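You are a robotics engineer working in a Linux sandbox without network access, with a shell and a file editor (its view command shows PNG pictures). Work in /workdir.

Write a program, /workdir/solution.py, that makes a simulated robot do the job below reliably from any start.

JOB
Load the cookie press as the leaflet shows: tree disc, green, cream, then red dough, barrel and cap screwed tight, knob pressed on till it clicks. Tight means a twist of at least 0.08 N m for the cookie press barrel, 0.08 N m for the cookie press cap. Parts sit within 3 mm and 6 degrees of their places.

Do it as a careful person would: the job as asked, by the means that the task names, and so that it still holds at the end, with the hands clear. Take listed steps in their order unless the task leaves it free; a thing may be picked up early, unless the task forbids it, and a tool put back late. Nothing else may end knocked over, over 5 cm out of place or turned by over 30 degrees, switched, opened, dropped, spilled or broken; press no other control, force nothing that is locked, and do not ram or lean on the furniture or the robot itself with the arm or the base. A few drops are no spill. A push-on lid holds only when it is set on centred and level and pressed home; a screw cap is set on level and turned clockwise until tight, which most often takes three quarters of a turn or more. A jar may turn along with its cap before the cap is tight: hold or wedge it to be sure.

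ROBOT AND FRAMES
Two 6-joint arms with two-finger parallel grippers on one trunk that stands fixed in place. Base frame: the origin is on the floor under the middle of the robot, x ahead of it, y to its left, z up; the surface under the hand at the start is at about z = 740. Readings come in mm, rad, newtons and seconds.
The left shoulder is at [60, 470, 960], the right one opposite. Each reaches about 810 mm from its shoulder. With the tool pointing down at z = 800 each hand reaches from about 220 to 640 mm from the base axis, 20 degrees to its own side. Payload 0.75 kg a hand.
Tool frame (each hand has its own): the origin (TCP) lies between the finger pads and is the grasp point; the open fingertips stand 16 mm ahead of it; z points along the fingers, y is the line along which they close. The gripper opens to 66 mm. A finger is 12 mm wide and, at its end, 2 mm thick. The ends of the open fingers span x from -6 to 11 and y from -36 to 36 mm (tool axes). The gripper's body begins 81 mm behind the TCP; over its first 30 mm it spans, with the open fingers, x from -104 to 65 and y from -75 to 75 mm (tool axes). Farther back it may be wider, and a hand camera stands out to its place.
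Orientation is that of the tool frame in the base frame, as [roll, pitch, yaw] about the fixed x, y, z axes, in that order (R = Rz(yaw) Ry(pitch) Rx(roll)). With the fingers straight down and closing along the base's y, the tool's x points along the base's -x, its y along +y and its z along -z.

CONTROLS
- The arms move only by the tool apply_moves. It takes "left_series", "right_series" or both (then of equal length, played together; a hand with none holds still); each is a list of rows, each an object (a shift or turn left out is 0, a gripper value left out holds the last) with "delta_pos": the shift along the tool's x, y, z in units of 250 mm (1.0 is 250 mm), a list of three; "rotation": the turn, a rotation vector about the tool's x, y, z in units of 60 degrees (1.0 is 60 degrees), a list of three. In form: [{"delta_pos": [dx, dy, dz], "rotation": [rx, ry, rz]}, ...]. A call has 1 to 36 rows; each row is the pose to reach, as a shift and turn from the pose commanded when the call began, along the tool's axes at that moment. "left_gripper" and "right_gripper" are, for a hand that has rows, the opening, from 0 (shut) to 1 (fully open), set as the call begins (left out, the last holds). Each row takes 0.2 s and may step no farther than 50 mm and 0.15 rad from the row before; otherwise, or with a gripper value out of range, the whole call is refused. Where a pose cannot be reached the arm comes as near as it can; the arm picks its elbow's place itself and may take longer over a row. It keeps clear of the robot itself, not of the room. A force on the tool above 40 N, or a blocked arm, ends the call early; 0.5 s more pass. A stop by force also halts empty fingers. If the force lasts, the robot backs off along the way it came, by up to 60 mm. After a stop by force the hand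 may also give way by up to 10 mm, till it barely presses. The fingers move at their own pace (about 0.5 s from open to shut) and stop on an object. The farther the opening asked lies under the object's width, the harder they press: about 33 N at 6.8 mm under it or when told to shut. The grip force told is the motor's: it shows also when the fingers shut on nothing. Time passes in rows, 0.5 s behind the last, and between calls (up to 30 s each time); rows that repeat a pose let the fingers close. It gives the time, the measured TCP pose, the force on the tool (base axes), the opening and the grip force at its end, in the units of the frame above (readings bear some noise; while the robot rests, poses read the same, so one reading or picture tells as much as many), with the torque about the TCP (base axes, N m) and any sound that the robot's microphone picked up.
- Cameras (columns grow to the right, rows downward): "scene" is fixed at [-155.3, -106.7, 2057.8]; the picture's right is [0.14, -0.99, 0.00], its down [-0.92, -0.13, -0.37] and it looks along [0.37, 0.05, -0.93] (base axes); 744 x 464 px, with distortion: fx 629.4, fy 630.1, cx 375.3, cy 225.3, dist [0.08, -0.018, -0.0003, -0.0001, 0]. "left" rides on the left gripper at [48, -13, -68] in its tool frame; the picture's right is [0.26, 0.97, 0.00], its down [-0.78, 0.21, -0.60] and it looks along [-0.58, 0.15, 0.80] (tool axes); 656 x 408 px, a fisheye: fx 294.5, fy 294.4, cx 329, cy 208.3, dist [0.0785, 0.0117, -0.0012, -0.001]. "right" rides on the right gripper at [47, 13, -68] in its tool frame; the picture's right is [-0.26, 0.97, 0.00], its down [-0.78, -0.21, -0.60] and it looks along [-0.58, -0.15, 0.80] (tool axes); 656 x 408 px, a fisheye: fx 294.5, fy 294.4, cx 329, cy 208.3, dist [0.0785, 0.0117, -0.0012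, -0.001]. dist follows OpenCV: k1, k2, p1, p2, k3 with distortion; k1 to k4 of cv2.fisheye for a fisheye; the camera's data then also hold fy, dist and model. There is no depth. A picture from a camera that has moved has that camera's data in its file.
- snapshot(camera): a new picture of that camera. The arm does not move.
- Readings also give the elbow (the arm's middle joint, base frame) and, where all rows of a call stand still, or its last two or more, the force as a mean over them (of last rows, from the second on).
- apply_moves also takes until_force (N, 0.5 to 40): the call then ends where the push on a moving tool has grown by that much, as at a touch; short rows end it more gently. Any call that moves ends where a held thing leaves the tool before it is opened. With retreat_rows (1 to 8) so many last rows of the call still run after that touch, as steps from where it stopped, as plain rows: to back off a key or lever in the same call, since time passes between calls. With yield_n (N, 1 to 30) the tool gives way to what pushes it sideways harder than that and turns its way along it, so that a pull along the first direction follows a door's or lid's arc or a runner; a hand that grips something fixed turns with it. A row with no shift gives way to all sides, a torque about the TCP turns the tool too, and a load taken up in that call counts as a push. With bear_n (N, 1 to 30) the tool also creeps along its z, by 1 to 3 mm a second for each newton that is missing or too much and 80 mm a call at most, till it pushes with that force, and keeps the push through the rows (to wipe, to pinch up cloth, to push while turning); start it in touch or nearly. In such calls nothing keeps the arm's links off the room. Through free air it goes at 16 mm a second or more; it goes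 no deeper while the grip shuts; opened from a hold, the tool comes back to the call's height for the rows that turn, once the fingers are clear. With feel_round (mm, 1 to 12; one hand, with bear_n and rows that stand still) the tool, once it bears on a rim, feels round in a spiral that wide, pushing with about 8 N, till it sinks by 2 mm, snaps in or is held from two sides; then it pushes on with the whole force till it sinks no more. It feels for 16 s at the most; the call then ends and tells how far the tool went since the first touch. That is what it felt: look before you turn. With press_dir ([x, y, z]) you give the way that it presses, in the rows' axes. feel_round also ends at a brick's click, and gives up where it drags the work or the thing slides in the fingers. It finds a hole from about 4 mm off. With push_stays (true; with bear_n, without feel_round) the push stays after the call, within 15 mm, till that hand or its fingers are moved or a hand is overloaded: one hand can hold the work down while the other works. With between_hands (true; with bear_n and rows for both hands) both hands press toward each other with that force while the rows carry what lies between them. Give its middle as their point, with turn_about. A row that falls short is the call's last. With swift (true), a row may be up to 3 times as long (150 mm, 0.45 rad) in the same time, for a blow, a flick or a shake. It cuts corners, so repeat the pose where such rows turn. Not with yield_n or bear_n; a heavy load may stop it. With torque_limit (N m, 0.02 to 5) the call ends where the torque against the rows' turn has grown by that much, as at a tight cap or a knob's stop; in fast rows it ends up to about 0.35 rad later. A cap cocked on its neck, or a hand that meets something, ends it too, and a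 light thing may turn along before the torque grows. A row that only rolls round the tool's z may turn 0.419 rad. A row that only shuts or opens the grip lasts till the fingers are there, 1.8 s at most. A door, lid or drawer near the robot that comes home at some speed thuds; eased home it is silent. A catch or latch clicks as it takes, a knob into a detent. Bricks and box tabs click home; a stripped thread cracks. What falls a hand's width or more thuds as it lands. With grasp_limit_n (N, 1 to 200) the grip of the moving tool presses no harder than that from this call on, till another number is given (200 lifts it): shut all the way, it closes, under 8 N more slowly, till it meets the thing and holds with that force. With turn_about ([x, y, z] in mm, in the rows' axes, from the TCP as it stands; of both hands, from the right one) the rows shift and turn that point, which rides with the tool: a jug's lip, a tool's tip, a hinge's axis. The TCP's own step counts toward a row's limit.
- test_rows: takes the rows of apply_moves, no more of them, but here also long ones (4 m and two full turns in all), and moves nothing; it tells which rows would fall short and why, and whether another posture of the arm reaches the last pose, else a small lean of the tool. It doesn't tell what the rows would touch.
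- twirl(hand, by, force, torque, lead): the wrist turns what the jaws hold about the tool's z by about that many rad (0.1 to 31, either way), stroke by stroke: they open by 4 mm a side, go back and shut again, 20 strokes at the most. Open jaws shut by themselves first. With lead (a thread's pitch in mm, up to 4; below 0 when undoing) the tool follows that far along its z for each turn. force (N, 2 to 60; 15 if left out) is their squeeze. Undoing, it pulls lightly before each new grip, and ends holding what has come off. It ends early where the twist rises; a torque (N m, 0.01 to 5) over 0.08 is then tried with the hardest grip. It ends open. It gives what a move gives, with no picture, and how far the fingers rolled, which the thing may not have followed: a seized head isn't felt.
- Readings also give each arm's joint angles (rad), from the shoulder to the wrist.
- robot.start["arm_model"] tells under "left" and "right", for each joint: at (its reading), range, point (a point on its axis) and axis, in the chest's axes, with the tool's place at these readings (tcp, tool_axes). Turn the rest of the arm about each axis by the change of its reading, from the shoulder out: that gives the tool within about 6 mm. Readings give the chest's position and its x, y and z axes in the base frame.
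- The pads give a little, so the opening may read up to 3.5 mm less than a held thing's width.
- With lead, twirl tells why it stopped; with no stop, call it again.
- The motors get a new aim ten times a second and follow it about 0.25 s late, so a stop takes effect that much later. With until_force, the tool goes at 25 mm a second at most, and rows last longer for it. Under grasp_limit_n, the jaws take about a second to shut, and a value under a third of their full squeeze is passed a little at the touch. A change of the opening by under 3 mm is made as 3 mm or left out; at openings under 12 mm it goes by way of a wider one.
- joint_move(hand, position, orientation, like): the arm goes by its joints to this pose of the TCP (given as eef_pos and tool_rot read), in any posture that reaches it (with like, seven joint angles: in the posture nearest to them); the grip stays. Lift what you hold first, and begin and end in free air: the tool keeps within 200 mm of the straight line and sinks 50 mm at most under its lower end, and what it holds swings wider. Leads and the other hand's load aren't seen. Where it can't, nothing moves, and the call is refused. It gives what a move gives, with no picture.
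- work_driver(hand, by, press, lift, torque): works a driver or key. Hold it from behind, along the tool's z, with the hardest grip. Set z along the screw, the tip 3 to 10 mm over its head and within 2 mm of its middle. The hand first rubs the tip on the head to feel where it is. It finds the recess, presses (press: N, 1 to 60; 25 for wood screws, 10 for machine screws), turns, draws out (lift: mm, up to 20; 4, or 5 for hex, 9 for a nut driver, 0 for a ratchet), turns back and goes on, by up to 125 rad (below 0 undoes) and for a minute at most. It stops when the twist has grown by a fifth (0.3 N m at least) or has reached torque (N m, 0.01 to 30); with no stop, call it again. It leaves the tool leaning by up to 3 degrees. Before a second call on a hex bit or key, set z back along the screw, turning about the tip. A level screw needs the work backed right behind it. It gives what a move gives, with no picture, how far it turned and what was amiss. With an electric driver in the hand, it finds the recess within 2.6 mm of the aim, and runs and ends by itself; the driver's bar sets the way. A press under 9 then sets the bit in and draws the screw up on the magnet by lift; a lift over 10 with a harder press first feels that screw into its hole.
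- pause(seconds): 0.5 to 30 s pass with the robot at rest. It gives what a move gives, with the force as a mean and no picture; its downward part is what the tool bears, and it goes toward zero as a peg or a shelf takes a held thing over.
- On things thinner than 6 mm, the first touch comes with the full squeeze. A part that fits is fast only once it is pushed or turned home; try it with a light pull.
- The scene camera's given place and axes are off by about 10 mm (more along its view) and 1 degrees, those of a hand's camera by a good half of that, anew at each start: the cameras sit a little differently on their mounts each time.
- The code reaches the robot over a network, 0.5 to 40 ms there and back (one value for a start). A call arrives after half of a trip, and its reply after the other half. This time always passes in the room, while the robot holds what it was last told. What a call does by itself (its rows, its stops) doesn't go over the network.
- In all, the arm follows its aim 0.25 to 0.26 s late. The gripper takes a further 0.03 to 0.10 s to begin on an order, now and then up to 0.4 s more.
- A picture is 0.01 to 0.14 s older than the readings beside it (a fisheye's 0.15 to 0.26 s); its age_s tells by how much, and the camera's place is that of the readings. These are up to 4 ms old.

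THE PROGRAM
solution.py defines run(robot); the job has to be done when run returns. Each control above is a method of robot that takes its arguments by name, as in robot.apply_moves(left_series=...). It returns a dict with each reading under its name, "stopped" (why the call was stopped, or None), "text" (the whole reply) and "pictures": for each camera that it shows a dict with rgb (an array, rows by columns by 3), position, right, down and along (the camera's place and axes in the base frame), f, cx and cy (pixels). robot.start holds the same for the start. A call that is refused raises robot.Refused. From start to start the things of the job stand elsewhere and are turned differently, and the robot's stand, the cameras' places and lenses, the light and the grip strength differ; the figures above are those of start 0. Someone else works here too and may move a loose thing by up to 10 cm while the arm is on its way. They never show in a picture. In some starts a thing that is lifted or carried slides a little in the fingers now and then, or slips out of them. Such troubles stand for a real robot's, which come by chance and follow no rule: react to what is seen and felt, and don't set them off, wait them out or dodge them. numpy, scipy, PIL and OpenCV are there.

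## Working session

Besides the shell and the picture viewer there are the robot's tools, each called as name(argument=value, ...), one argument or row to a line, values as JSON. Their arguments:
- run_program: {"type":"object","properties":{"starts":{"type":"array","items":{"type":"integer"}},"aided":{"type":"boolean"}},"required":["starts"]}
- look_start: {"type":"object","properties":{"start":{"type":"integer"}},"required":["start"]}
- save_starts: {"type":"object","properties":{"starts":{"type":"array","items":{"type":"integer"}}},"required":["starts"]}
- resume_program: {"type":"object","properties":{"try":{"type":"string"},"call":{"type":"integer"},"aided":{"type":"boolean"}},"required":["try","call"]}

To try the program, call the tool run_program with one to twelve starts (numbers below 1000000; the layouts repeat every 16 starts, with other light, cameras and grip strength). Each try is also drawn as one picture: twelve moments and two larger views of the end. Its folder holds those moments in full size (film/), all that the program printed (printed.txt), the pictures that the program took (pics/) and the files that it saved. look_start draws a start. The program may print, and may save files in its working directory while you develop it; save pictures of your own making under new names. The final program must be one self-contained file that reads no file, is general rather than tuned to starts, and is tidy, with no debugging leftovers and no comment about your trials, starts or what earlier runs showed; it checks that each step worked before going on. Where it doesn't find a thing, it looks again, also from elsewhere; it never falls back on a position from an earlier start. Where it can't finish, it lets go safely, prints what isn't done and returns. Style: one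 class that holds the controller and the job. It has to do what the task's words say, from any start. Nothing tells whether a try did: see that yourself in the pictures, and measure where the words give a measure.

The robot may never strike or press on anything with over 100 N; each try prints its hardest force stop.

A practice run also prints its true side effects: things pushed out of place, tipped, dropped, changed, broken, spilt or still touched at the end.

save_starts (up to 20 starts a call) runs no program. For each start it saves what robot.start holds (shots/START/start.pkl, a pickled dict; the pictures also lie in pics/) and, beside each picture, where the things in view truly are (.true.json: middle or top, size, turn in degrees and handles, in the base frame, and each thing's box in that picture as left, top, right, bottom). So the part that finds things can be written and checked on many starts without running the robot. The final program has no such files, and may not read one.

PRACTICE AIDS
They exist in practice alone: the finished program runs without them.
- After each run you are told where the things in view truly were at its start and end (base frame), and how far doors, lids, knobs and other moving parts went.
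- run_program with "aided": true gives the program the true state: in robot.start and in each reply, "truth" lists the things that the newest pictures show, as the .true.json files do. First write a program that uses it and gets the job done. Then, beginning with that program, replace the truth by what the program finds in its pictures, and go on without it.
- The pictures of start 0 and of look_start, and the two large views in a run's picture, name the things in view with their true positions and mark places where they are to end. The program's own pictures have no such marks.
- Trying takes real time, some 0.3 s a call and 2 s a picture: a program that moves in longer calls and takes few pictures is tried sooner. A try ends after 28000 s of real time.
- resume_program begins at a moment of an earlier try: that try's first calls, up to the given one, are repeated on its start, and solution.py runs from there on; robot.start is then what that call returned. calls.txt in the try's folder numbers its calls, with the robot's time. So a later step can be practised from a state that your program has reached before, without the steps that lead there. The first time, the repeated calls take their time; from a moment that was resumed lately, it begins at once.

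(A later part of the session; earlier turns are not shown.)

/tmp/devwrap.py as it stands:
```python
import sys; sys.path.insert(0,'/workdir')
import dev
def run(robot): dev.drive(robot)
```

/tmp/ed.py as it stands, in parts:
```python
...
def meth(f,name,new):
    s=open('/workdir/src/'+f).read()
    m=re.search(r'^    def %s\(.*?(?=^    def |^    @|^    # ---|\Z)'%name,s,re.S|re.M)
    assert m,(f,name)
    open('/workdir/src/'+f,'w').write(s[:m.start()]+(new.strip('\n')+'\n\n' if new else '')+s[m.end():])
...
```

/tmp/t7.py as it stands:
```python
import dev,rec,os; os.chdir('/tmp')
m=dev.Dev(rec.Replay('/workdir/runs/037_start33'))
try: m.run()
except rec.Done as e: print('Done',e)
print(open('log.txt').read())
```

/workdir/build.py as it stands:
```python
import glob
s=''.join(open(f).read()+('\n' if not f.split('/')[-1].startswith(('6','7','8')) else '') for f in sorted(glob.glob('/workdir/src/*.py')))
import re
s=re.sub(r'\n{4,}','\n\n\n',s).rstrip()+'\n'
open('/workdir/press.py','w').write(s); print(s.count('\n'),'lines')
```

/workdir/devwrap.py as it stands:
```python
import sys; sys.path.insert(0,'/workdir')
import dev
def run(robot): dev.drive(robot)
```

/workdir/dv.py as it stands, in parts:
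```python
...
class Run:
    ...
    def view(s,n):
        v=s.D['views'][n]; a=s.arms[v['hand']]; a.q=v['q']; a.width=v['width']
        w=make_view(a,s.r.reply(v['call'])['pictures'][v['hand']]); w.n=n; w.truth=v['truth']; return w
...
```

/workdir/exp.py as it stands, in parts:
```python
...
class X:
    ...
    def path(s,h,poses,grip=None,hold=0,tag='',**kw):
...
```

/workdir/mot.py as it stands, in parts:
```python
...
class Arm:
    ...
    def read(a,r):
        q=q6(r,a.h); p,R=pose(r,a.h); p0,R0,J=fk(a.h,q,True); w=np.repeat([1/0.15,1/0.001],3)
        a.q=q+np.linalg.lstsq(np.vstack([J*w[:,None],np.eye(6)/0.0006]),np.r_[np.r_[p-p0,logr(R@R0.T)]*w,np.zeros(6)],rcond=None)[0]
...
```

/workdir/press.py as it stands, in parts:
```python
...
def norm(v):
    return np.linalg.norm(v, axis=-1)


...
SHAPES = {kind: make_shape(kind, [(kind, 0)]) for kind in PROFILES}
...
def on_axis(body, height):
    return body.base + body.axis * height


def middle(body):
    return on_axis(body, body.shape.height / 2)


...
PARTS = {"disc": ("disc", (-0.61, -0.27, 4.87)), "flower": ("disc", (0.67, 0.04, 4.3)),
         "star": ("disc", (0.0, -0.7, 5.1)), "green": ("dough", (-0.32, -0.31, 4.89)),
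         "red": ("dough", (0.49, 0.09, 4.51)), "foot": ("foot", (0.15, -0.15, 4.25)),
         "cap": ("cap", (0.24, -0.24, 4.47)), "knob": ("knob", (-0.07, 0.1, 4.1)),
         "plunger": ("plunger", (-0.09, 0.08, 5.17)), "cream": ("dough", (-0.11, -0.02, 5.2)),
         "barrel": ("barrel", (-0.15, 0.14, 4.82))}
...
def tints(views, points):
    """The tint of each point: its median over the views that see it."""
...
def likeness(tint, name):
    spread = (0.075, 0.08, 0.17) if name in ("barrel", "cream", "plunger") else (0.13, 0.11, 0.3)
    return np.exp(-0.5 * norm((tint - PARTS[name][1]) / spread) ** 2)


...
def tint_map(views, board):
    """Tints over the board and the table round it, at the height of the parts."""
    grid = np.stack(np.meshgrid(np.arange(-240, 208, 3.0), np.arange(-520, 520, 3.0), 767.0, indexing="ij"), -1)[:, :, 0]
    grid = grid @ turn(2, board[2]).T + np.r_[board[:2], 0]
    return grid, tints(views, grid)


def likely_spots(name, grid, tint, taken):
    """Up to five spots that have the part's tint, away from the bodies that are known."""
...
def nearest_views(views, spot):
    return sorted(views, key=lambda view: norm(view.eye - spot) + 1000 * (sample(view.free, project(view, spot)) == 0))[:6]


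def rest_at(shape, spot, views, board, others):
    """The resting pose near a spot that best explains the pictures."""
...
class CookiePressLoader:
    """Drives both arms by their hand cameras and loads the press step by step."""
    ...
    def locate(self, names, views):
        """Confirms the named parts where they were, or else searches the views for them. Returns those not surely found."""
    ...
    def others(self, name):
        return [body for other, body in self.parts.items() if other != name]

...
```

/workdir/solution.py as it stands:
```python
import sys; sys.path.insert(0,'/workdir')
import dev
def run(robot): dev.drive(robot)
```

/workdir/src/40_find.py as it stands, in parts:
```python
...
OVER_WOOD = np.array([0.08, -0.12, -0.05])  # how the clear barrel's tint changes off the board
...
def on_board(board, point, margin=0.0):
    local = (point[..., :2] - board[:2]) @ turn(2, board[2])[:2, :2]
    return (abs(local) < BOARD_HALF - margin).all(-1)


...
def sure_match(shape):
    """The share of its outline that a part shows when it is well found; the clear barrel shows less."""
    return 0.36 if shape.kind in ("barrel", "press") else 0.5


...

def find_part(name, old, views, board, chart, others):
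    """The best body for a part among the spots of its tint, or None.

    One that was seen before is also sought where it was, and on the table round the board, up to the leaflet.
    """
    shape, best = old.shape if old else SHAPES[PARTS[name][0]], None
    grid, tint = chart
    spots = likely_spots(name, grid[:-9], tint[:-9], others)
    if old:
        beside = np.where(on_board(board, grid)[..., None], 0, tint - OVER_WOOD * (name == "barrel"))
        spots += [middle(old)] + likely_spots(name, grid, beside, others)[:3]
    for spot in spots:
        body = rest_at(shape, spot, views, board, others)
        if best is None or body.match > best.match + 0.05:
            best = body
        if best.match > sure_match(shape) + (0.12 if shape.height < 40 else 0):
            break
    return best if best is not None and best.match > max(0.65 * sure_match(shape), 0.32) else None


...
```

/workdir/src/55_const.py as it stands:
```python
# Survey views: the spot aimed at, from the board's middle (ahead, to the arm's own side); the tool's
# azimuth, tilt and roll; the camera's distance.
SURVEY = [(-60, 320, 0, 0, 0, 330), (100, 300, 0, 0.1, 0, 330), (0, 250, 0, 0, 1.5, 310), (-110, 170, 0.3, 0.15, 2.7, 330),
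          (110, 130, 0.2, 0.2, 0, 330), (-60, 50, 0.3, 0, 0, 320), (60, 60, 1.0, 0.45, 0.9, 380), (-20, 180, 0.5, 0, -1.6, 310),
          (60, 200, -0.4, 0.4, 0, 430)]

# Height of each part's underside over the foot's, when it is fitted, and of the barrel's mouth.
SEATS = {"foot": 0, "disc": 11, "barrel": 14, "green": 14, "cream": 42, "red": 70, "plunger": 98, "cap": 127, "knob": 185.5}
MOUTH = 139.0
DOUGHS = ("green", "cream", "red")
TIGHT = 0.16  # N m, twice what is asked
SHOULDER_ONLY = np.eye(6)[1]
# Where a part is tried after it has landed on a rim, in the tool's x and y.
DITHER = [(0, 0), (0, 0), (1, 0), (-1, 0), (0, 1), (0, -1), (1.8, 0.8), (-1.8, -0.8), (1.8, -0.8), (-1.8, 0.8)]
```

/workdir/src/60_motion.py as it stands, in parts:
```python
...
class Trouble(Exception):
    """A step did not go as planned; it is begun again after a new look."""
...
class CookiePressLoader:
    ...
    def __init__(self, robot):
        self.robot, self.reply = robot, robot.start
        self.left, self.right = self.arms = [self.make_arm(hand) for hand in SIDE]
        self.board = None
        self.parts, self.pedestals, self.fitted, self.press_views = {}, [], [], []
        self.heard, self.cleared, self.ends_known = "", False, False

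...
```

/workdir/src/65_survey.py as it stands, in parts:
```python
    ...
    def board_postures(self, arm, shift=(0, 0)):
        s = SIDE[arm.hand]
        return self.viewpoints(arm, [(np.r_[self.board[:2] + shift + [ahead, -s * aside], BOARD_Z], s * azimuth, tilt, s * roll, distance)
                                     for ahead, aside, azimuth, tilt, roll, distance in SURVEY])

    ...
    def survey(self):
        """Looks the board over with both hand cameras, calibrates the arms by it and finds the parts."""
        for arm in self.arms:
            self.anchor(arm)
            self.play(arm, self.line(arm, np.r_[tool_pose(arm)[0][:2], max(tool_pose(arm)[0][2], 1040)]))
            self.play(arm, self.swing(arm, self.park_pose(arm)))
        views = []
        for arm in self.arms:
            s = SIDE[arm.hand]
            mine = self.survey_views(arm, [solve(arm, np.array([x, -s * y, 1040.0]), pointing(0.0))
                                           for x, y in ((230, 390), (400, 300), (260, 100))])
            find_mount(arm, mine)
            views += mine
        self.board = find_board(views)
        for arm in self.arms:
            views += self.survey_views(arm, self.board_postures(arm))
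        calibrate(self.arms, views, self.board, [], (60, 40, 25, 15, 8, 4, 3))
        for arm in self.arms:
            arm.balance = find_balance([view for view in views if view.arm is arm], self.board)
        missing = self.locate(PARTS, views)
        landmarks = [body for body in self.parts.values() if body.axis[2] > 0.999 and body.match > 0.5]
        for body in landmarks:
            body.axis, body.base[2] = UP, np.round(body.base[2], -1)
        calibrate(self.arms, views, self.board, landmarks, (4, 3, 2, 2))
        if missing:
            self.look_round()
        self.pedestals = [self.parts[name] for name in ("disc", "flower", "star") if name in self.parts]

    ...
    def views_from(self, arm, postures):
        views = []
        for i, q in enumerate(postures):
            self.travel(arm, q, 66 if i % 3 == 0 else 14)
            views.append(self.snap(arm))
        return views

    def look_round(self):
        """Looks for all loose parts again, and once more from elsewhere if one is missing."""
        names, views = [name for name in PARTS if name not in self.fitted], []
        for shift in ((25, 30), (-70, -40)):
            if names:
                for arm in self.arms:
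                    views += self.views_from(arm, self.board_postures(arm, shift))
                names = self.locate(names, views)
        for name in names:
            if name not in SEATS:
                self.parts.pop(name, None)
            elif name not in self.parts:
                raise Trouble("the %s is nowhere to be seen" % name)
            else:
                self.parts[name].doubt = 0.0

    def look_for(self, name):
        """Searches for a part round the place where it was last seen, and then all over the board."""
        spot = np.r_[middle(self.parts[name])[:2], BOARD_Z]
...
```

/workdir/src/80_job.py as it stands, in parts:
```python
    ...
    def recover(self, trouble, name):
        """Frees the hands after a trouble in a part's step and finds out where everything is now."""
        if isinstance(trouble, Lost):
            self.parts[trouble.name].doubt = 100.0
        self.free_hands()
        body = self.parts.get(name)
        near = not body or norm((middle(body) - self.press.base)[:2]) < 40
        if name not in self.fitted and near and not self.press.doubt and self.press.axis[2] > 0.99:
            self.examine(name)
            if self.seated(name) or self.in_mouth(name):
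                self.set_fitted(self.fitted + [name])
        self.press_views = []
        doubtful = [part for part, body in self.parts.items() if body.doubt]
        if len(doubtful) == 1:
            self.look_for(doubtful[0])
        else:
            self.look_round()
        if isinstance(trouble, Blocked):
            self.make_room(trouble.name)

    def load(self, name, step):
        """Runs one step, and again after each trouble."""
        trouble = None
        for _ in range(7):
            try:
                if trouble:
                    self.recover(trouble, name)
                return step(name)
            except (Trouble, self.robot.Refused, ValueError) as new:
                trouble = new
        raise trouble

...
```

```bash
cd /workdir; cat /tmp/t24.py; cat /tmp/t25.py; cat /tmp/t27.py; cat dv.py; ls runs | tail -30; ls shots | wc -l
```

```text
from dv import *
import dev
for d in sorted(glob.glob('runs/04[0456]_start*'))[int(sys.argv[1])::2]:
    try: R=Run(d)
    except Exception as e: continue
    L=open(d+'/log.txt').read(); import re
    c1=int(re.search(r'^ *(\d+) .*= locate',L,re.M).group(1))
    V=[R.view(n) for n,v in enumerate(R.D['views']) if v['call']<c1]
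    m=CookiePressLoader.__new__(CookiePressLoader); m.parts={}; m.board=np.r_[R.board[:3],190]; m.arms=list(R.arms.values())
    T={}
    for v in V: T.update(v.truth)
    t0=time.time(); miss=m.locate(PARTS,V); bad=[]
    off=np.median([middle(m.parts[n])-T[n]['centre'] for n in m.parts if n in T],0)
    for n in PARTS:
        b=m.parts.get(n)
        if b is None or n not in T: bad.append(n+' none'); continue
        e=norm(middle(b)-T[n]['centre']-off); tl=np.degrees(np.arccos(np.clip(b.axis[2],-1,1))); tt=T[n]['tilt']
        if e>8 or min(abs(tl-tt),abs(180-tl-tt) if b.shape.kind in('dough','barrel') else 99)>6 or b.match<sure_match(b.shape)+.03: bad.append('%s e%.0f tilt %.0f/%.0f m%.2f'%(n,e,tl,tt,b.match))
    print(d[-11:],len(V),'%.0fs'%(time.time()-t0),miss,bad,flush=True)
from dv import *
import dev
for d,k in (('runs/046_start93','barrel'),):
    R=Run(d); L=open(d+'/log.txt').read(); import re
    V=[R.view(n) for n in range(39,56)]
    m=CookiePressLoader.__new__(CookiePressLoader); m.parts={}; m.board=np.r_[R.board,190]; m.arms=list(R.arms.values()); m.pedestals=[]
    for a in m.arms: a.held=None
    print(m.locate([n for n in PARTS if n!='disc'],V)); print(dev.bs(m.parts['barrel']))
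    t0=time.time(); h=m.plan('barrel',True,fitter=m.arms[0]); print(dev.fmt(h),h.opening,h.axes.round(2),time.time()-t0)
    b=m.parts['barrel']
    for dx in (10,20,30,40):
        m.parts['barrel']=make_body(b.shape,b.base+[dx,0,0],b.axis)
        try: h=m.plan('barrel',True,fitter=m.arms[0]); print(dx,dev.fmt(h),h.opening,h.axes[:,2].round(2))
        except Blocked: print(dx,'blocked')
from dv import *
ims=[]
for d in ('046_start84','045_start78'):
    R=Run('runs/'+d); V=[R.view(n) for n in range(23)]; T={}
    for v in V: T.update(v.truth)
    t=T['barrel']; a=heading(np.radians(t['yaw']-90)); b=make_body(SHAPES['barrel'],np.array(t['centre'])+[0,0,.7]-a*62.5,a)
    N=nearest_views(V,middle(b)); f=settle_fit(search_body(b,N,lattice(np.eye(3),(14,14,0),1.)),N,[]); print(f.match,[(v.n,v.arm.hand[0],int(norm(v.eye-middle(f))),round(settle_fit(f,[v],[]).match,2)) for v in N])
    ims+=[draw(v,[outline(f,v.eye)[0][::2]],2,(*project(v,middle(f)),150,130)) for v in N]
sheet(ims,6)
import sys; sys.path.insert(0,'/workdir')
from press import *; import press; from rec import *
import time
np.set_printoptions(precision=1,suppress=True,linewidth=220)
COL=[(0,255,0),(255,0,255),(255,255,0),(0,255,255),(255,0,0)]
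def draw(view,pts,scale=1,crop=None,mask=False,text=None):
    im=cv2.resize(np.clip(view.image,0,255).astype(np.uint8),None,fx=scale,fy=scale,interpolation=cv2.INTER_CUBIC)
    if mask: cv2.drawContours(im,cv2.findContours(cv2.resize(view.free,None,fx=scale,fy=scale),cv2.RETR_LIST,cv2.CHAIN_APPROX_NONE)[0],-1,(255,128,0),1)
    for k,P in enumerate(pts):
        for u in project(view,P):
            if np.isfinite(u).all() and abs(u).max()<3000: cv2.circle(im,tuple(int(round(v)) for v in ((u+.5)*scale-.5)),1 if scale>2.5 else 0,COL[k%5],-1)
    if crop is not None: im=cv2.getRectSubPix(im,(int(crop[2]*scale),int(crop[3]*scale)),(float(crop[0]*scale),float(crop[1]*scale)))
    if text: cv2.putText(im,text,(3,12),0,.4,(255,255,0))
    return im
def sheet(ims,cols=3,size=None,out='/tmp/a.png'):
    if size: ims=[cv2.resize(i,size,interpolation=cv2.INTER_AREA) for i in ims]
    h=max(i.shape[0] for i in ims); w=max(i.shape[1] for i in ims)
    W=np.zeros((h*((len(ims)+cols-1)//cols),w*min(cols,len(ims)),3),np.uint8)
    for k,i in enumerate(ims): W[h*(k//cols):h*(k//cols)+i.shape[0],w*(k%cols):w*(k%cols)+i.shape[1]]=i
    cv2.imwrite(out,W[...,::-1])
NAMES={'foot':'press foot','disc':'tree disc','barrel':'barrel','green':'green dough','cream':'cream dough','red':'red dough','plunger':'plunger','cap':'press cap','knob':'knob','flower':'flower','star':'star disc','board':'board'}
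def tr(truth,name):
    for k,t in truth.items():
        if NAMES[name] in k: return t
SURV=['runs/036_start2']+sorted(glob.glob('/workdir/runs/037_start*'))
KIND=dict(foot='foot',disc='disc',flower='disc',star='disc',green='dough',cream='dough',red='dough',plunger='plunger',cap='cap',knob='knob',barrel='barrel')
def truebody(truth,n):
    t=tr(truth,n); sh=SHAPES[KIND[n]]; c=np.array(t['centre'],float)
    if n=='barrel' and t['tilt']>60: a=heading(np.radians(t['yaw']-90)); c[2]=772.7; return make_body(sh,c-a*62.5,a)
    return make_body(sh,np.r_[c[:2],760 if KIND[n]=='disc' else 750]) if t['tilt']<5 else None
def surveyed(d):
    r=Replay(d); m=CookiePressLoader(r); V=m.survey(); calibrate(m.arms,V,m.board,[],[60,40,25,15,8,4,3]); [setattr(a,'balance',find_balance([v for v in V if v.arm is a],m.board)) for a in m.arms]; return r,m,V
def tomodel(m,truth):
    b=tr(truth,'board'); R=turn(2,m.board[2]-np.radians(b['yaw']+90)); c=np.r_[b['centre'][:2],0]
    return lambda p: R@(np.array(p,float)-c)+np.r_[m.board[:2],0]
import json
def layout(k):
    T={}
    for kk in (k,k+16,k+32):
      for f in glob.glob(f'shots/{kk}/pics/*.true.json')+glob.glob(f'shots/{kk}/*.true.json'):
        j=json.load(open(f)); j=j['things'] if isinstance(j,dict) else j
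        for t in j: T[t['name']]=t
    return T
def anybody(T,n):
    t=tr(T,n); sh=SHAPES[KIND[n]]; b=truebody(T,n)
    if b: return b
    a=heading(np.radians(t['yaw']-90))*np.sin(np.radians(t['tilt']))+UP*np.cos(np.radians(t['tilt']))
    return make_body(sh,np.array(t['centre'])+.5-a*sh.height/2,a)
class Run:
    def __init__(s,d):
        s.d=d; s.D=pickle.load(open(d+'/dev.pkl','rb')); s.r=Replay(d); s.arms={a.hand:a for a in s.D['arms']}; s.fits=s.D['fits']; s.board=s.D['board']
    def view(s,n):
        v=s.D['views'][n]; a=s.arms[v['hand']]; a.q=v['q']; a.width=v['width']
        w=make_view(a,s.r.reply(v['call'])['pictures'][v['hand']]); w.n=n; w.truth=v['truth']; return w
    def of(s,n,who=''): return [f for f in s.fits if n in f['views'] and who in f['who']]
042_start48
043_start48
044_start48
044_start57
044_start58
044_start59
044_start60
044_start61
044_start62
044_start63
045_start65
045_start67
045_start70
045_start73
045_start76
045_start77
045_start78
045_start79
046_start80
046_start82
046_start84
046_start85
046_start86
046_start87
046_start88
046_start90
046_start91
046_start93
046_start94
046_start95
22
```

```bash
cd /workdir; python3 build.py; (./py /tmp/t24.py 0 > /tmp/o0.txt 2>&1 &  ./py /tmp/t24.py 1 > /tmp/o1.txt 2>&1; wait); cat /tmp/o0.txt /tmp/o1.txt
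```

```text
1819 lines
040_start48 24 4s [] []
040_start50 23 5s [] []
040_start53 23 12s [] ['barrel e3 tilt 90/90 m0.39']
040_start55 24 12s [] []
044_start48 24 5s [] []
044_start58 23 5s [] []
044_start60 24 13s [] []
044_start62 24 9s [] ['barrel e1 tilt 89/90 m0.39']
045_start65 23 4s [] []
045_start70 24 30s [] ['barrel e4 tilt 89/90 m0.38']
045_start76 24 4s [] []
045_start78 24 15s ['barrel'] ['barrel e4 tilt 91/90 m0.32']
046_start80 24 4s [] []
046_start84 23 10s ['barrel'] ['barrel e1 tilt 89/90 m0.32']
046_start86 24 19s [] ['barrel e4 tilt 90/90 m0.39']
046_start88 23 4s [] []
046_start91 24 4s [] []
046_start94 24 5s [] []
040_start49 23 4s [] []
040_start52 23 5s [] []
040_start54 24 33s [] []
040_start56 23 4s [] []
044_start57 23 4s [] []
044_start59 24 6s [] []
044_start61 23 10s [] []
044_start63 24 5s [] []
045_start67 23 5s [] ['knob e3 tilt 0/0 m0.52']
045_start73 23 8s [] []
045_start77 24 5s [] []
045_start79 24 9s [] []
046_start82 23 5s [] []
046_start85 23 4s [] []
046_start87 24 7s [] []
046_start90 23 5s [] []
046_start93 23 6s [] []
046_start95 24 11s [] []
```

```bash
cd /workdir; ./py /tmp/t27.py
```

```text
0.3702413895715622 [(8, 'l', 296, np.float64(0.37)), (13, 'l', 299, np.float64(0.4)), (7, 'l', 313, np.float64(0.44)), (10, 'l', 316, np.float64(0.39)), (9, 'l', 364, np.float64(0.55)), (1, 'l', 418, np.float64(0.52))]
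0.368678418286618 [(13, 'l', 284, np.float64(0.33)), (8, 'l', 305, np.float64(0.42)), (7, 'l', 309, np.float64(0.42)), (10, 'l', 326, np.float64(0.41)), (6, 'l', 397, np.float64(0.56)), (9, 'l', 408, np.float64(0.39))]
```

View /tmp/a.png

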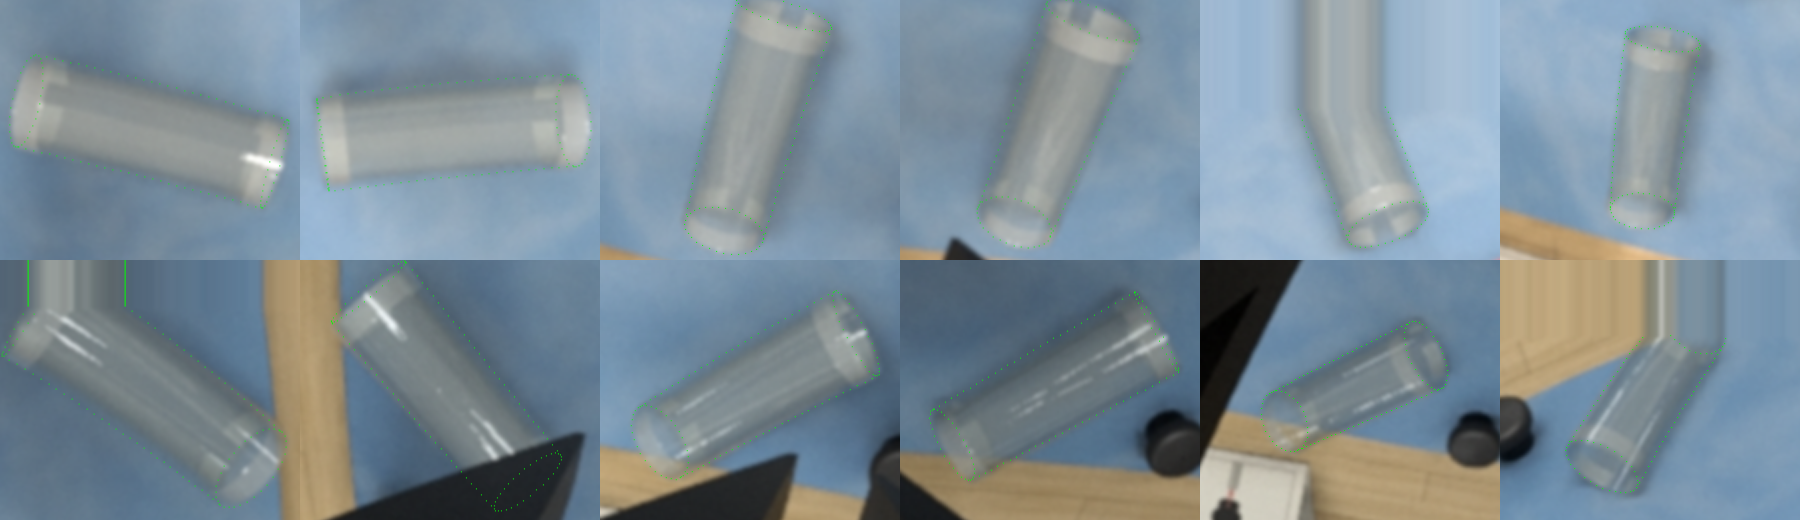

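```bash
cd /workdir; cat > /tmp/t28.py <<'E'
from dv import *
import dev,re
def fill(b,V):
    V=nearest_views(V,middle(b))
    t=tints(V,on_axis(b,np.linspace(8,117,16)[:,None]))
    return likeness(t,'barrel').mean(), np.median(t,0).round(2), (norm((t-PARTS['barrel'][1])/[.075,.08,.3])<2.5).mean()
np.set_printoptions(precision=2)
for d in sorted(glob.glob('runs/04[0456]_start*'))[int(sys.argv[1])::2]:
    try: R=Run(d)
    except Exception as e: continue
    L=open(d+'/log.txt').read()
    c1=int(re.search(r'^ *(\d+) .*= locate',L,re.M).group(1))
    V=[R.view(n) for n,v in enumerate(R.D['views']) if v['call']<c1]
    m=CookiePressLoader.__new__(CookiePressLoader); m.parts={}; m.board=np.r_[R.board[:3],190]; m.arms=list(R.arms.values())
    T={}
    for v in V: T.update(v.truth)
    m.locate([n for n in PARTS if n!='barrel'],V)
    grid,tint=tint_map(V,m.board); out=[]
    for s in likely_spots('barrel',grid[:-9],tint[:-9],m.others('barrel'))[:3]:
        b=rest_at(SHAPES['barrel'],s,V,m.board,m.others('barrel')); f=fill(b,V)
        out.append('%s m%.2f f%.2f/%.2f %s'%('TRUE' if norm(middle(b)-T['barrel']['centre'])<25 else 'false',b.match,f[0],f[2],f[1]))
    print(d[-7:],int(T['barrel']['tilt']),' | '.join(out),flush=True)
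E
(./py /tmp/t28.py 0 > /tmp/o0.txt 2>&1 &  ./py /tmp/t28.py 1 > /tmp/o1.txt 2>&1; wait); cat /tmp/o0.txt /tmp/o1.txt
```

```text
start48 90 TRUE m0.43 f0.57/0.94 [-0.11  0.08  4.86] | TRUE m0.43 f0.57/0.94 [-0.11  0.08  4.86]
start50 90 TRUE m0.49 f0.53/0.94 [-0.15  0.14  4.86] | TRUE m0.50 f0.53/0.94 [-0.15  0.14  4.86] | TRUE m0.37 f0.60/1.00 [-0.16  0.16  4.83]
start53 90 TRUE m0.39 f0.87/1.00 [-0.16  0.16  4.87] | TRUE m0.37 f0.87/1.00 [-0.16  0.16  4.86] | false m0.20 f0.13/0.75 [-0.06  0.02  4.59]
start55 90 TRUE m0.52 f0.52/0.94 [-0.1   0.06  4.84] | TRUE m0.51 f0.53/0.94 [-0.1   0.06  4.83]
start48 90 TRUE m0.45 f0.56/0.94 [-0.11  0.08  4.86] | TRUE m0.44 f0.57/0.94 [-0.11  0.08  4.86]
start58 90 TRUE m0.58 f0.38/0.69 [-0.08  0.04  4.84] | TRUE m0.57 f0.38/0.69 [-0.08  0.04  4.84] | false m0.21 f0.05/0.31 [-0.1   0.23  4.89]
start60 90 TRUE m0.41 f0.62/1.00 [-0.14  0.12  4.87] | TRUE m0.43 f0.62/1.00 [-0.13  0.12  4.88] | TRUE m0.41 f0.62/1.00 [-0.13  0.12  4.88]
start62 90 TRUE m0.39 f0.82/1.00 [-0.16  0.16  4.88] | TRUE m0.41 f0.82/1.00 [-0.17  0.16  4.87] | TRUE m0.33 f0.79/1.00 [-0.17  0.15  4.89]
start65 90 TRUE m0.52 f0.68/0.88 [-0.15  0.16  4.79] | TRUE m0.50 f0.68/0.94 [-0.15  0.16  4.79]
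start70 90 TRUE m0.38 f0.77/1.00 [-0.17  0.16  4.9 ] | TRUE m0.40 f0.77/1.00 [-0.17  0.16  4.9 ] | false m0.28 f0.20/0.56 [-0.05  0.04  4.96]
start76 90 TRUE m0.50 f0.63/1.00 [-0.16  0.15  4.88] | TRUE m0.51 f0.62/1.00 [-0.18  0.15  4.88] | TRUE m0.50 f0.62/1.00 [-0.18  0.15  4.88]
start78 90 TRUE m0.32 f0.91/1.00 [-0.15  0.15  4.82] | TRUE m0.36 f0.91/1.00 [-0.15  0.15  4.81] | false m0.23 f0.08/0.19 [ 0.04 -0.13  4.9 ]
start80 90 TRUE m0.46 f0.59/0.88 [-0.14  0.11  4.85]
start84 90 TRUE m0.32 f0.90/1.00 [-0.16  0.15  4.87] | TRUE m0.37 f0.89/1.00 [-0.16  0.15  4.87] | TRUE m0.25 f0.89/1.00 [-0.16  0.16  4.87]
start86 90 TRUE m0.39 f0.83/1.00 [-0.18  0.16  4.85] | TRUE m0.44 f0.82/1.00 [-0.18  0.16  4.8 ] | TRUE m0.35 f0.79/1.00 [-0.18  0.16  4.84]
start88 90 TRUE m0.51 f0.44/0.94 [-0.07  0.05  4.85]
start91 90 TRUE m0.43 f0.60/1.00 [-0.12  0.11  4.93] | TRUE m0.42 f0.59/1.00 [-0.13  0.11  4.94] | false m0.23 f0.06/0.19 [ 0.05 -0.13  4.88]
start94 90 TRUE m0.42 f0.93/1.00 [-0.16  0.16  4.82] | TRUE m0.41 f0.93/1.00 [-0.16  0.16  4.82] | TRUE m0.34 f0.88/1.00 [-0.16  0.16  4.81]
start49 90 TRUE m0.43 f0.75/0.94 [-0.17  0.16  4.85] | TRUE m0.45 f0.75/0.94 [-0.17  0.16  4.85] | TRUE m0.30 f0.82/1.00 [-0.17  0.16  4.85]
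start52 90 TRUE m0.43 f0.90/1.00 [-0.17  0.16  4.84] | TRUE m0.36 f0.91/1.00 [-0.17  0.16  4.85] | TRUE m0.36 f0.88/1.00 [-0.17  0.16  4.85]
start54 90 TRUE m0.48 f0.77/1.00 [-0.19  0.18  4.83] | TRUE m0.46 f0.77/1.00 [-0.19  0.18  4.83] | false m0.34 f0.13/0.44 [-0.21  0.2   4.94]
start56 90 TRUE m0.59 f0.33/0.94 [-0.08  0.02  4.93]
start57 90 TRUE m0.43 f0.66/1.00 [-0.12  0.11  4.87] | TRUE m0.42 f0.65/1.00 [-0.12  0.11  4.87] | TRUE m0.44 f0.52/1.00 [-0.1   0.08  4.87]
start59 90 TRUE m0.44 f0.45/1.00 [-0.09  0.03  4.83] | TRUE m0.39 f0.50/1.00 [-0.08  0.05  4.83] | false m0.21 f0.29/0.81 [-0.2   0.19  4.89]
start61 90 TRUE m0.46 f0.50/1.00 [-0.09  0.06  4.83] | TRUE m0.38 f0.52/1.00 [-0.09  0.06  4.83] | false m0.21 f0.07/0.25 [-0.31  0.29  4.88]
start63 90 TRUE m0.50 f0.88/1.00 [-0.17  0.15  4.85] | TRUE m0.49 f0.88/1.00 [-0.17  0.15  4.85] | TRUE m0.35 f0.84/1.00 [-0.16  0.15  4.85]
start67 90 TRUE m0.45 f0.54/0.94 [-0.12  0.11  4.88] | TRUE m0.46 f0.54/0.94 [-0.12  0.11  4.88]
start73 90 TRUE m0.45 f0.78/1.00 [-0.12  0.12  4.85] | TRUE m0.44 f0.75/1.00 [-0.13  0.12  4.85] | TRUE m0.40 f0.77/1.00 [-0.14  0.14  4.86]
start77 90 TRUE m0.45 f0.57/1.00 [-0.09  0.1   4.86] | TRUE m0.42 f0.58/1.00 [-0.09  0.11  4.85] | false m0.23 f0.05/0.50 [-0.28  0.28  4.84]
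start79 90 TRUE m0.48 f0.91/1.00 [-0.17  0.15  4.82] | TRUE m0.47 f0.92/1.00 [-0.16  0.15  4.81] | TRUE m0.36 f0.93/1.00 [-0.16  0.15  4.84]
start82 90 TRUE m0.51 f0.60/0.88 [-0.15  0.14  4.84] | TRUE m0.51 f0.60/0.88 [-0.15  0.14  4.84]
start85 90 TRUE m0.40 f0.82/1.00 [-0.18  0.17  4.85] | TRUE m0.36 f0.82/1.00 [-0.18  0.17  4.85] | false m0.13 f0.22/0.75 [-0.26  0.27  4.83]
start87 90 TRUE m0.54 f0.61/1.00 [-0.13  0.12  4.86] | TRUE m0.48 f0.61/0.94 [-0.13  0.12  4.86] | false m0.28 f0.05/0.44 [-0.29  0.28  4.94]
start90 90 TRUE m0.53 f0.50/0.88 [-0.08  0.05  4.88] | TRUE m0.54 f0.50/0.88 [-0.08  0.05  4.87] | false m0.20 f0.08/0.25 [-0.16  0.12  4.86]
start93 90 TRUE m0.45 f0.50/0.88 [-0.09  0.06  4.84] | TRUE m0.43 f0.49/0.88 [-0.08  0.05  4.84] | false m0.17 f0.03/0.19 [-0.29  0.29  4.81]
start95 90 TRUE m0.54 f0.91/1.00 [-0.16  0.15  4.84] | TRUE m0.52 f0.91/1.00 [-0.16  0.15  4.84] | TRUE m0.37 f0.86/1.00 [-0.16  0.15  4.85]
```

```bash
cd /workdir; cat > /tmp/e1.py <<'E'
import sys; sys.path.insert(0,'/tmp'); from ed import *
sub('40_find.py','''def find_part(name''','''def clear_tint(body, views, board):
    """How well the tints along a body's axis suit the clear barrel, from 0 to 1."""
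    points = on_axis(body, np.linspace(8, 117, 16)[:, None])
    tint = tints(nearest_views(views, middle(body)), points) - OVER_WOOD * ~on_board(board, points)[:, None]
    return likeness(tint, "barrel").mean()


def find_part(name''')
sub('40_find.py','''        if best is None or body.match > best.match + 0.05:
            best = body
        if best.match > sure_match(shape) + (0.12 if shape.height < 40 else 0):
            break
''','''        sharp = body.match > sure_match(shape) + (0.12 if shape.height < 40 else 0)
        if name == "barrel":
            body.match += 0.25 * (clear_tint(body, views, board) - 0.3)
        if best is None or body.match > best.match + 0.03:
            best = body
        if sharp and best.match > sure_match(shape):
            break
''')
meth('65_survey.py','look_round','''
    def look_round(self):
        """Looks for all loose parts again, and from ever other places while one is missing."""
        names, views = [name for name in PARTS if name not in self.fitted], []
        for attempt in range(len(OUTLOOKS)):
            if names and (attempt < 2 or any(name in SEATS and name not in self.parts for name in names)):
                shift = next(self.outlooks)
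                for arm in self.arms:
                    views += self.views_from(arm, self.board_postures(arm, shift))
                names = self.locate(names, views[-36:])
        for name in names:
            if name not in SEATS:
                self.parts.pop(name, None)
            elif name not in self.parts:
                raise Trouble("the %s is nowhere to be seen" % name)
            else:
                self.parts[name].doubt = 0.0
''')
sub('55_const.py','''
# Height of each''','''OUTLOOKS = [(25, 30), (-70, -40), (50, -45), (-35, 75)]  # shifts of those spots for later looks

# Height of each''')
sub('60_motion.py','''        self.board = None
''','''        self.board, self.outlooks = None, itertools.cycle(OUTLOOKS)
''')
E
python3 /tmp/e1.py; python3 build.py; sed -i 's/print(m.locate(\[n for n in PARTS if n!=.disc.\],V))/m.parts["barrel"]=resting(SHAPES["barrel"],np.array([500.,100]),750,np.pi\/2,0); m.parts["barrel"].doubt=100; print(m.locate([n for n in PARTS if n!="disc"],V))/' /tmp/t25.py; ./py /tmp/t25.py;  (./py /tmp/t24.py 0 > /tmp/o0.txt 2>&1 &  ./py /tmp/t24.py 1 > /tmp/o1.txt 2>&1; wait); cat /tmp/o0.txt /tmp/o1.txt | grep -v '\[\] \[\]'
```

```text
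1831 lines
[]
[589.   42.6 765.5] t90.4 m0.65
hop(left g23 lean-60 -> [430.4 322.4 750. ] t0.0) 56.4 [[ 0.3  0.9  0.3]
 [ 0.8 -0.1 -0.5]
 [-0.5  0.4 -0.8]] 0.8790121078491211
10 hop(left g23 lean-60 -> [430.4 322.4 750. ] t0.0) 56.4 [ 0.3 -0.5 -0.8]
20 hop(left g51 lean80 -> [429.7 382.4 750. ] t0.0) 56.4 [ 0.5 -0.2 -0.9]
30 hop(left g23 lean-60 -> [430.4 322.4 750. ] t0.0) 56.4 [ 0.4 -0.6 -0.8]
40 hop(left g23 lean-60 -> [430.4 322.4 750. ] t0.0) 56.4 [ 0.4 -0.6 -0.8]
045_start67 23 4s [] ['knob e3 tilt 0/0 m0.52']
```

```bash
cd /workdir; cat > /tmp/e2.py <<'E'
import sys; sys.path.insert(0,'/tmp'); from ed import *
sub('80_job.py','''        if len(doubtful) == 1:
''','''        if len(doubtful) == 1 and all(part in self.parts or part in self.fitted for part in SEATS):
''')
sub('80_job.py','(Trouble, self.robot.Refused, ValueError)','(Trouble, self.robot.Refused, ValueError, LookupError)')
E
python3 /tmp/e2.py; python3 build.py
cat > /tmp/t29.py <<'E'
import glob,re
for d in sorted(glob.glob('/workdir/runs/04[456]_start*')):
    L=open(d+'/log.txt').read().splitlines(); out=[]; step=None; n=None
    for l in L:
        m=re.search(r'> fit_\w+ (\w+)',l)
        if m: step=m.group(1)
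        if '> enter' in l: n=[]; 
        elif n is not None and '= sink' in l: n.append(l.split('->')[-1].strip() if '->' in l else '0')
        elif n is not None and '   ease' in l: 
            if not n or n[-1]!='e': n.append('e')
        elif n is not None and ('> ' in l.replace('->','') or '! enter' in l or '= grip' in l):
            out.append('%s:%d%s'%(step[:3],n.count('e'),'!' if '! enter' in l else '')); n=None
    print(d[-7:],' '.join(out))
E
python3 /tmp/t29.py; cat tools/f.sh tools/brief.sh
```

```text
1831 lines
start48 bar:1 bar:1 gre:3 cre:1 red:1 plu:1 cap:4 kno:1
start57 bar:1 bar:2 gre:3 cre:2 red:1 plu:1 cap:1 kno:2
start58 bar:1 bar:1! bar:1 gre:1 cre:1 red:1 plu:1 cap:1 kno:1
start59 bar:1 gre:1 cre:1 red:1 plu:1 cap:1 kno:1
start60 bar:2 gre:1!
start61 bar:7 bar:1 bar:1 gre:1
start62 bar:1! bar:1 gre:1 cre:1 red:1
start63 bar:2 gre:1 cre:1 red:1 plu:1 cap:1 kno:1
start65 bar:2 gre:1 cre:1 red:1 plu:1 cap:1 kno:1
start67 bar:3 gre:1 cre:1 red:1 plu:1 cap:2 kno:1
start70 bar:1 bar:1 bar:2 gre:1 cre:1 red:1 plu:1 cap:1 kno:1
start73 bar:1 bar:1 gre:2 cre:1 red:1 plu:2 cap:1 kno:1
start76 bar:3 bar:2 gre:1 cre:1 red:1 plu:2 cap:1 kno:1
start77 bar:9 bar:1 gre:1 cre:2 red:1 plu:1 cap:1 kno:1
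start78 bar:2 gre:1 cre:1 red:1 plu:1 cap:1 kno:1
start79 bar:4 gre:1 cre:1 red:1 plu:1 cap:1 kno:1
start80 bar:3 bar:1 gre:1 cre:1 red:1 plu:1 cap:1 kno:1
start82 bar:1 gre:1 cre:1 red:1 plu:1 cap:1 kno:1
start84 bar:1 gre:1 cre:1 red:1 plu:1 cap:1 kno:1
start85 bar:1 gre:1 cre:1 red:1 plu:1 cap:1 kno:1
start86 bar:10! bar:1 bar:1 gre:1 cre:1 red:1 plu:1 cap:1 kno:1
start87 bar:1 gre:1 cre:1 red:2 plu:1 cap:1 kno:1
start88 bar:2 bar:1 gre:1 cre:1 red:1 plu:1 cap:1 kno:2
start90 bar:1 bar:1
start91 bar:1 gre:1 cre:1 red:1 plu:2 cap:1 kno:1
start93 
start94 bar:1 gre:2 cre:1 red:1 plu:1 cap:1 kno:3
start95 bar:1 gre:1 cre:1 red:1 plu:1 cap:1 kno:1
#!/bin/bash
awk -v a=$2 -v b=$3 '$1>=a && $1<=b' runs/$1/log.txt | cut -c1-150 | grep -v 'ease\|= grip\|twist\|in_mouth\|> free_h\|> recover'${4:+"\|$4"} | sed 's/^ *\([0-9]*\) *[0-9.]* */\1 /; s/  */ /g'
#!/bin/bash
for d in runs/$1_*; do echo "== $d $(tail -1 $d/printed.txt)"; grep '^ *[0-9]* *[0-9.]* *! \(fit\|rec\)\|> tamp\|STOPPED\|= screw_down\|= foot_follows\|> look_\|> make_room\|Traceback' $d/log.txt | cut -c1-110 | sed 's/^ *\([0-9]*\) *[0-9.]* */\1 /; s/= screw_down -> /sd/; s/= foot_follows -> /ff/; s/STOPPED stopped in row [0-9]* //; s/; the commanded.*//; s/Trouble//; s/ *$//' | tr '\n' '|' | cut -c1-1200; echo; done
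```

```bash
cd /workdir; cp press.py solution.py; ./py /tmp/t7.py | tail -3
```

```text
Done (55, 'apply_moves')
   0    0.0  > survey 
```

run_program(
  starts=[90,96],
)

```text
start 90: the program ran to its end; ended at 1232 s after 644 calls; force stops 0; side effects: none; picture: runs/047_start90/film.png
truly, at the start (base frame, mm): cookie press foot middle [589.0, 210.0, 764.0], turned -155.0 degrees; tree disc middle [421.0, 383.0, 761.0], turned -48.0 degrees; chilled green dough middle [398.0, -252.0, 764.0], turned 13.0 degrees; chilled cream dough middle [339.0, -22.0, 764.0], turned -166.0 degrees; chilled red dough middle [455.0, -87.0, 764.0], turned 76.0 degrees; cookie press plunger middle [631.0, 67.0, 800.0], turned -158.0 degrees; cookie press barrel middle [639.0, 445.0, 772.0], turned 148.0 degrees; cookie press cap middle [559.0, -181.0, 763.0], turned -123.0 degrees; cookie press knob middle [573.0, 430.0, 764.0], turned 177.0 degrees; flower disc middle [423.0, 298.0, 761.0], turned -48.0 degrees; star disc middle [418.0, 468.0, 761.0], turned -48.0 degrees; blue work board middle [498.0, 140.0, 750.0], turned -88.0 degrees
truly, at the end (base frame, mm): cookie press foot middle [382.0, -205.0, 764.0], turned -62.0 degrees; chilled green dough middle [382.0, -204.0, 778.0], turned -25.0 degrees; chilled cream dough middle [381.0, -205.0, 806.0], turned 179.0 degrees; chilled red dough middle [382.0, -205.0, 834.0], turned 165.0 degrees; cookie press plunger middle [382.0, -205.0, 898.0], turned 54.0 degrees; cookie press barrel middle [382.0, -205.0, 827.0], turned 153.0 degrees; cookie press cap middle [382.0, -205.0, 890.0], turned -102.0 degrees; cookie press knob middle [382.0, -205.0, 950.0], turned -63.0 degrees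; star disc middle [419.0, 467.0, 761.0], turned -48.0 degrees; flower disc middle [423.0, 298.0, 761.0], turned -48.0 degrees
The cookie press is loaded.

start 96: the program ran to its end; ended at 669 s after 336 calls; force stops 5, the hardest at 51 N; side effects: none; picture: runs/047_start96/film.png
truly, at the start (base frame, mm): cookie press foot middle [456.0, 67.0, 764.0], turned 44.0 degrees; tree disc middle [284.0, 237.0, 761.0], turned -50.0 degrees; chilled green dough middle [286.0, -287.0, 764.0], turned 69.0 degrees; chilled cream dough middle [223.0, -379.0, 764.0], turned 76.0 degrees; chilled red dough middle [367.0, -135.0, 764.0], turned -33.0 degrees; cookie press plunger middle [502.0, -222.0, 800.0], turned -163.0 degrees; cookie press barrel middle [499.0, 208.0, 772.0], turned 123.0 degrees; cookie press cap middle [447.0, -355.0, 763.0], turned 107.0 degrees; cookie press knob middle [405.0, 321.0, 764.0], turned -21.0 degrees; blue work board middle [356.0, -7.0, 750.0], turned -90.0 degrees; flower disc middle [285.0, 152.0, 761.0], turned -50.0 degrees; star disc middle [283.0, 322.0, 761.0], turned -50.0 degrees; cookie press leaflet middle [685.0, 18.0, 873.0], turned -89.0 degrees
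truly, at the end (base frame, mm): cookie press foot middle [458.0, 145.0, 764.0], turned 95.0 degrees; tree disc middle [459.0, 145.0, 762.0], turned 43.0 degrees; chilled green dough middle [286.0, -287.0, 764.0], turned 69.0 degrees; chilled cream dough middle [223.0, -379.0, 764.0], turned 76.0 degrees; chilled red dough middle [367.0, -135.0, 764.0], turned -33.0 degrees; cookie press plunger middle [502.0, -222.0, 800.0], turned -163.0 degrees; cookie press barrel middle [458.0, 145.0, 827.0], turned 100.0 degrees; cookie press cap middle [447.0, -356.0, 763.0], turned 107.0 degrees; cookie press knob middle [405.0, 321.0, 764.0], turned -21.0 degrees; star disc middle [283.0, 322.0, 761.0], turned -50.0 degrees; flower disc middle [285.0, 152.0, 761.0], turned -50.0 degrees
Stopped, as stopped in row 16 (left hand): the force on the tool passed its limit at 47 N (the readings are from after the stop); the commanded pose is now the measured one. Not fitted: barrel, green, cream, red, plunger, cap, knob.
```

```bash
cd /workdir; cp devwrap.py solution.py; grep -n -i 'stop' runs/047_start96/calls.txt | cut -c1-220 | head; sed -n 1,3p runs/047_start96/calls.txt | cut -c1-200; ls runs/047_start96 runs/047_start96/film
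```

```text
1 0.8 s joint_move
2 1.5 s apply_moves
3 4.8 s apply_moves
runs/047_start96:
calls.txt
film
film.png
pics
printed.txt
solution.py

runs/047_start96/film:
00_0s.png
01_25s.png
02_50s.png
03_86s.png
04_124s.png
05_196s.png
06_231s.png
07_288s.png
08_358s.png
09_447s.png
10_555s.png
11_669s.png
```

run_program(
  starts=[96,93],
  aided=true,
)

```text
start 96: the program ran to its end; ended at 1108 s after 568 calls; force stops 0; side effects: none; picture: runs/048_start96/film.png
truly, at the start (base frame, mm): cookie press foot middle [456.0, 67.0, 764.0], turned 44.0 degrees; tree disc middle [284.0, 237.0, 761.0], turned -50.0 degrees; chilled green dough middle [286.0, -287.0, 764.0], turned 69.0 degrees; chilled cream dough middle [223.0, -379.0, 764.0], turned 76.0 degrees; chilled red dough middle [367.0, -135.0, 764.0], turned -33.0 degrees; cookie press plunger middle [502.0, -222.0, 800.0], turned -163.0 degrees; cookie press barrel middle [499.0, 208.0, 772.0], turned 123.0 degrees; cookie press cap middle [447.0, -355.0, 763.0], turned 107.0 degrees; cookie press knob middle [405.0, 321.0, 764.0], turned -21.0 degrees; blue work board middle [356.0, -7.0, 750.0], turned -90.0 degrees; flower disc middle [285.0, 152.0, 761.0], turned -50.0 degrees; star disc middle [283.0, 322.0, 761.0], turned -50.0 degrees; cookie press leaflet middle [685.0, 18.0, 873.0], turned -89.0 degrees
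truly, at the end (base frame, mm): cookie press foot middle [298.0, -59.0, 764.0], turned 121.0 degrees; chilled green dough middle [296.0, -59.0, 778.0], turned -27.0 degrees; chilled cream dough middle [297.0, -59.0, 806.0], turned 2.0 degrees; chilled red dough middle [298.0, -59.0, 834.0], turned -42.0 degrees; cookie press plunger middle [298.0, -60.0, 898.0], turned -137.0 degrees; cookie press barrel middle [298.0, -59.0, 827.0], turned 56.0 degrees; cookie press cap middle [298.0, -59.0, 890.0], turned 39.0 degrees; cookie press knob middle [298.0, -60.0, 950.0], turned 140.0 degrees; flower disc middle [284.0, 152.0, 761.0], turned -50.0 degrees
The cookie press is loaded.
1107.6 real 1301

start 93: the program ran to its end; ended at 1179 s after 644 calls; force stops 0; side effects: none; picture: runs/048_start93/film.png
truly, at the start (base frame, mm): cookie press foot middle [362.0, 20.0, 764.0], turned 38.0 degrees; tree disc middle [328.0, 298.0, 761.0], turned -49.0 degrees; chilled green dough middle [267.0, -125.0, 764.0], turned 118.0 degrees; chilled cream dough middle [321.0, -330.0, 764.0], turned -13.0 degrees; chilled red dough middle [402.0, -355.0, 760.0], turned -40.0 degrees; cookie press plunger middle [466.0, 212.0, 800.0], turned 23.0 degrees; cookie press barrel middle [550.0, 98.0, 772.0], turned -24.0 degrees; cookie press cap middle [468.0, -252.0, 763.0], turned -83.0 degrees; cookie press knob middle [522.0, 378.0, 764.0], turned 144.0 degrees; flower disc middle [329.0, 213.0, 761.0], turned -49.0 degrees; blue work board middle [402.0, 55.0, 750.0], turned -89.0 degrees; star disc middle [326.0, 383.0, 761.0], turned -49.0 degrees; cookie press leaflet middle [736.0, 10.0, 873.0], turned -82.0 degrees
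truly, at the end (base frame, mm): cookie press foot middle [402.0, -129.0, 764.0], turned -36.0 degrees; chilled green dough middle [404.0, -128.0, 778.0], turned 12.0 degrees; chilled cream dough middle [403.0, -128.0, 806.0], turned -90.0 degrees; chilled red dough middle [403.0, -128.0, 834.0], turned -43.0 degrees; cookie press plunger middle [402.0, -129.0, 898.0], turned -52.0 degrees; cookie press barrel middle [402.0, -129.0, 827.0], turned 37.0 degrees; cookie press cap middle [402.0, -129.0, 890.0], turned -125.0 degrees; cookie press knob middle [402.0, -129.0, 950.0], turned 121.0 degrees; star disc middle [326.0, 383.0, 761.0], turned -49.0 degrees; flower disc middle [329.0, 213.0, 761.0], turned -49.0 degrees
The cookie press is loaded.
1178.6 real 1400
```

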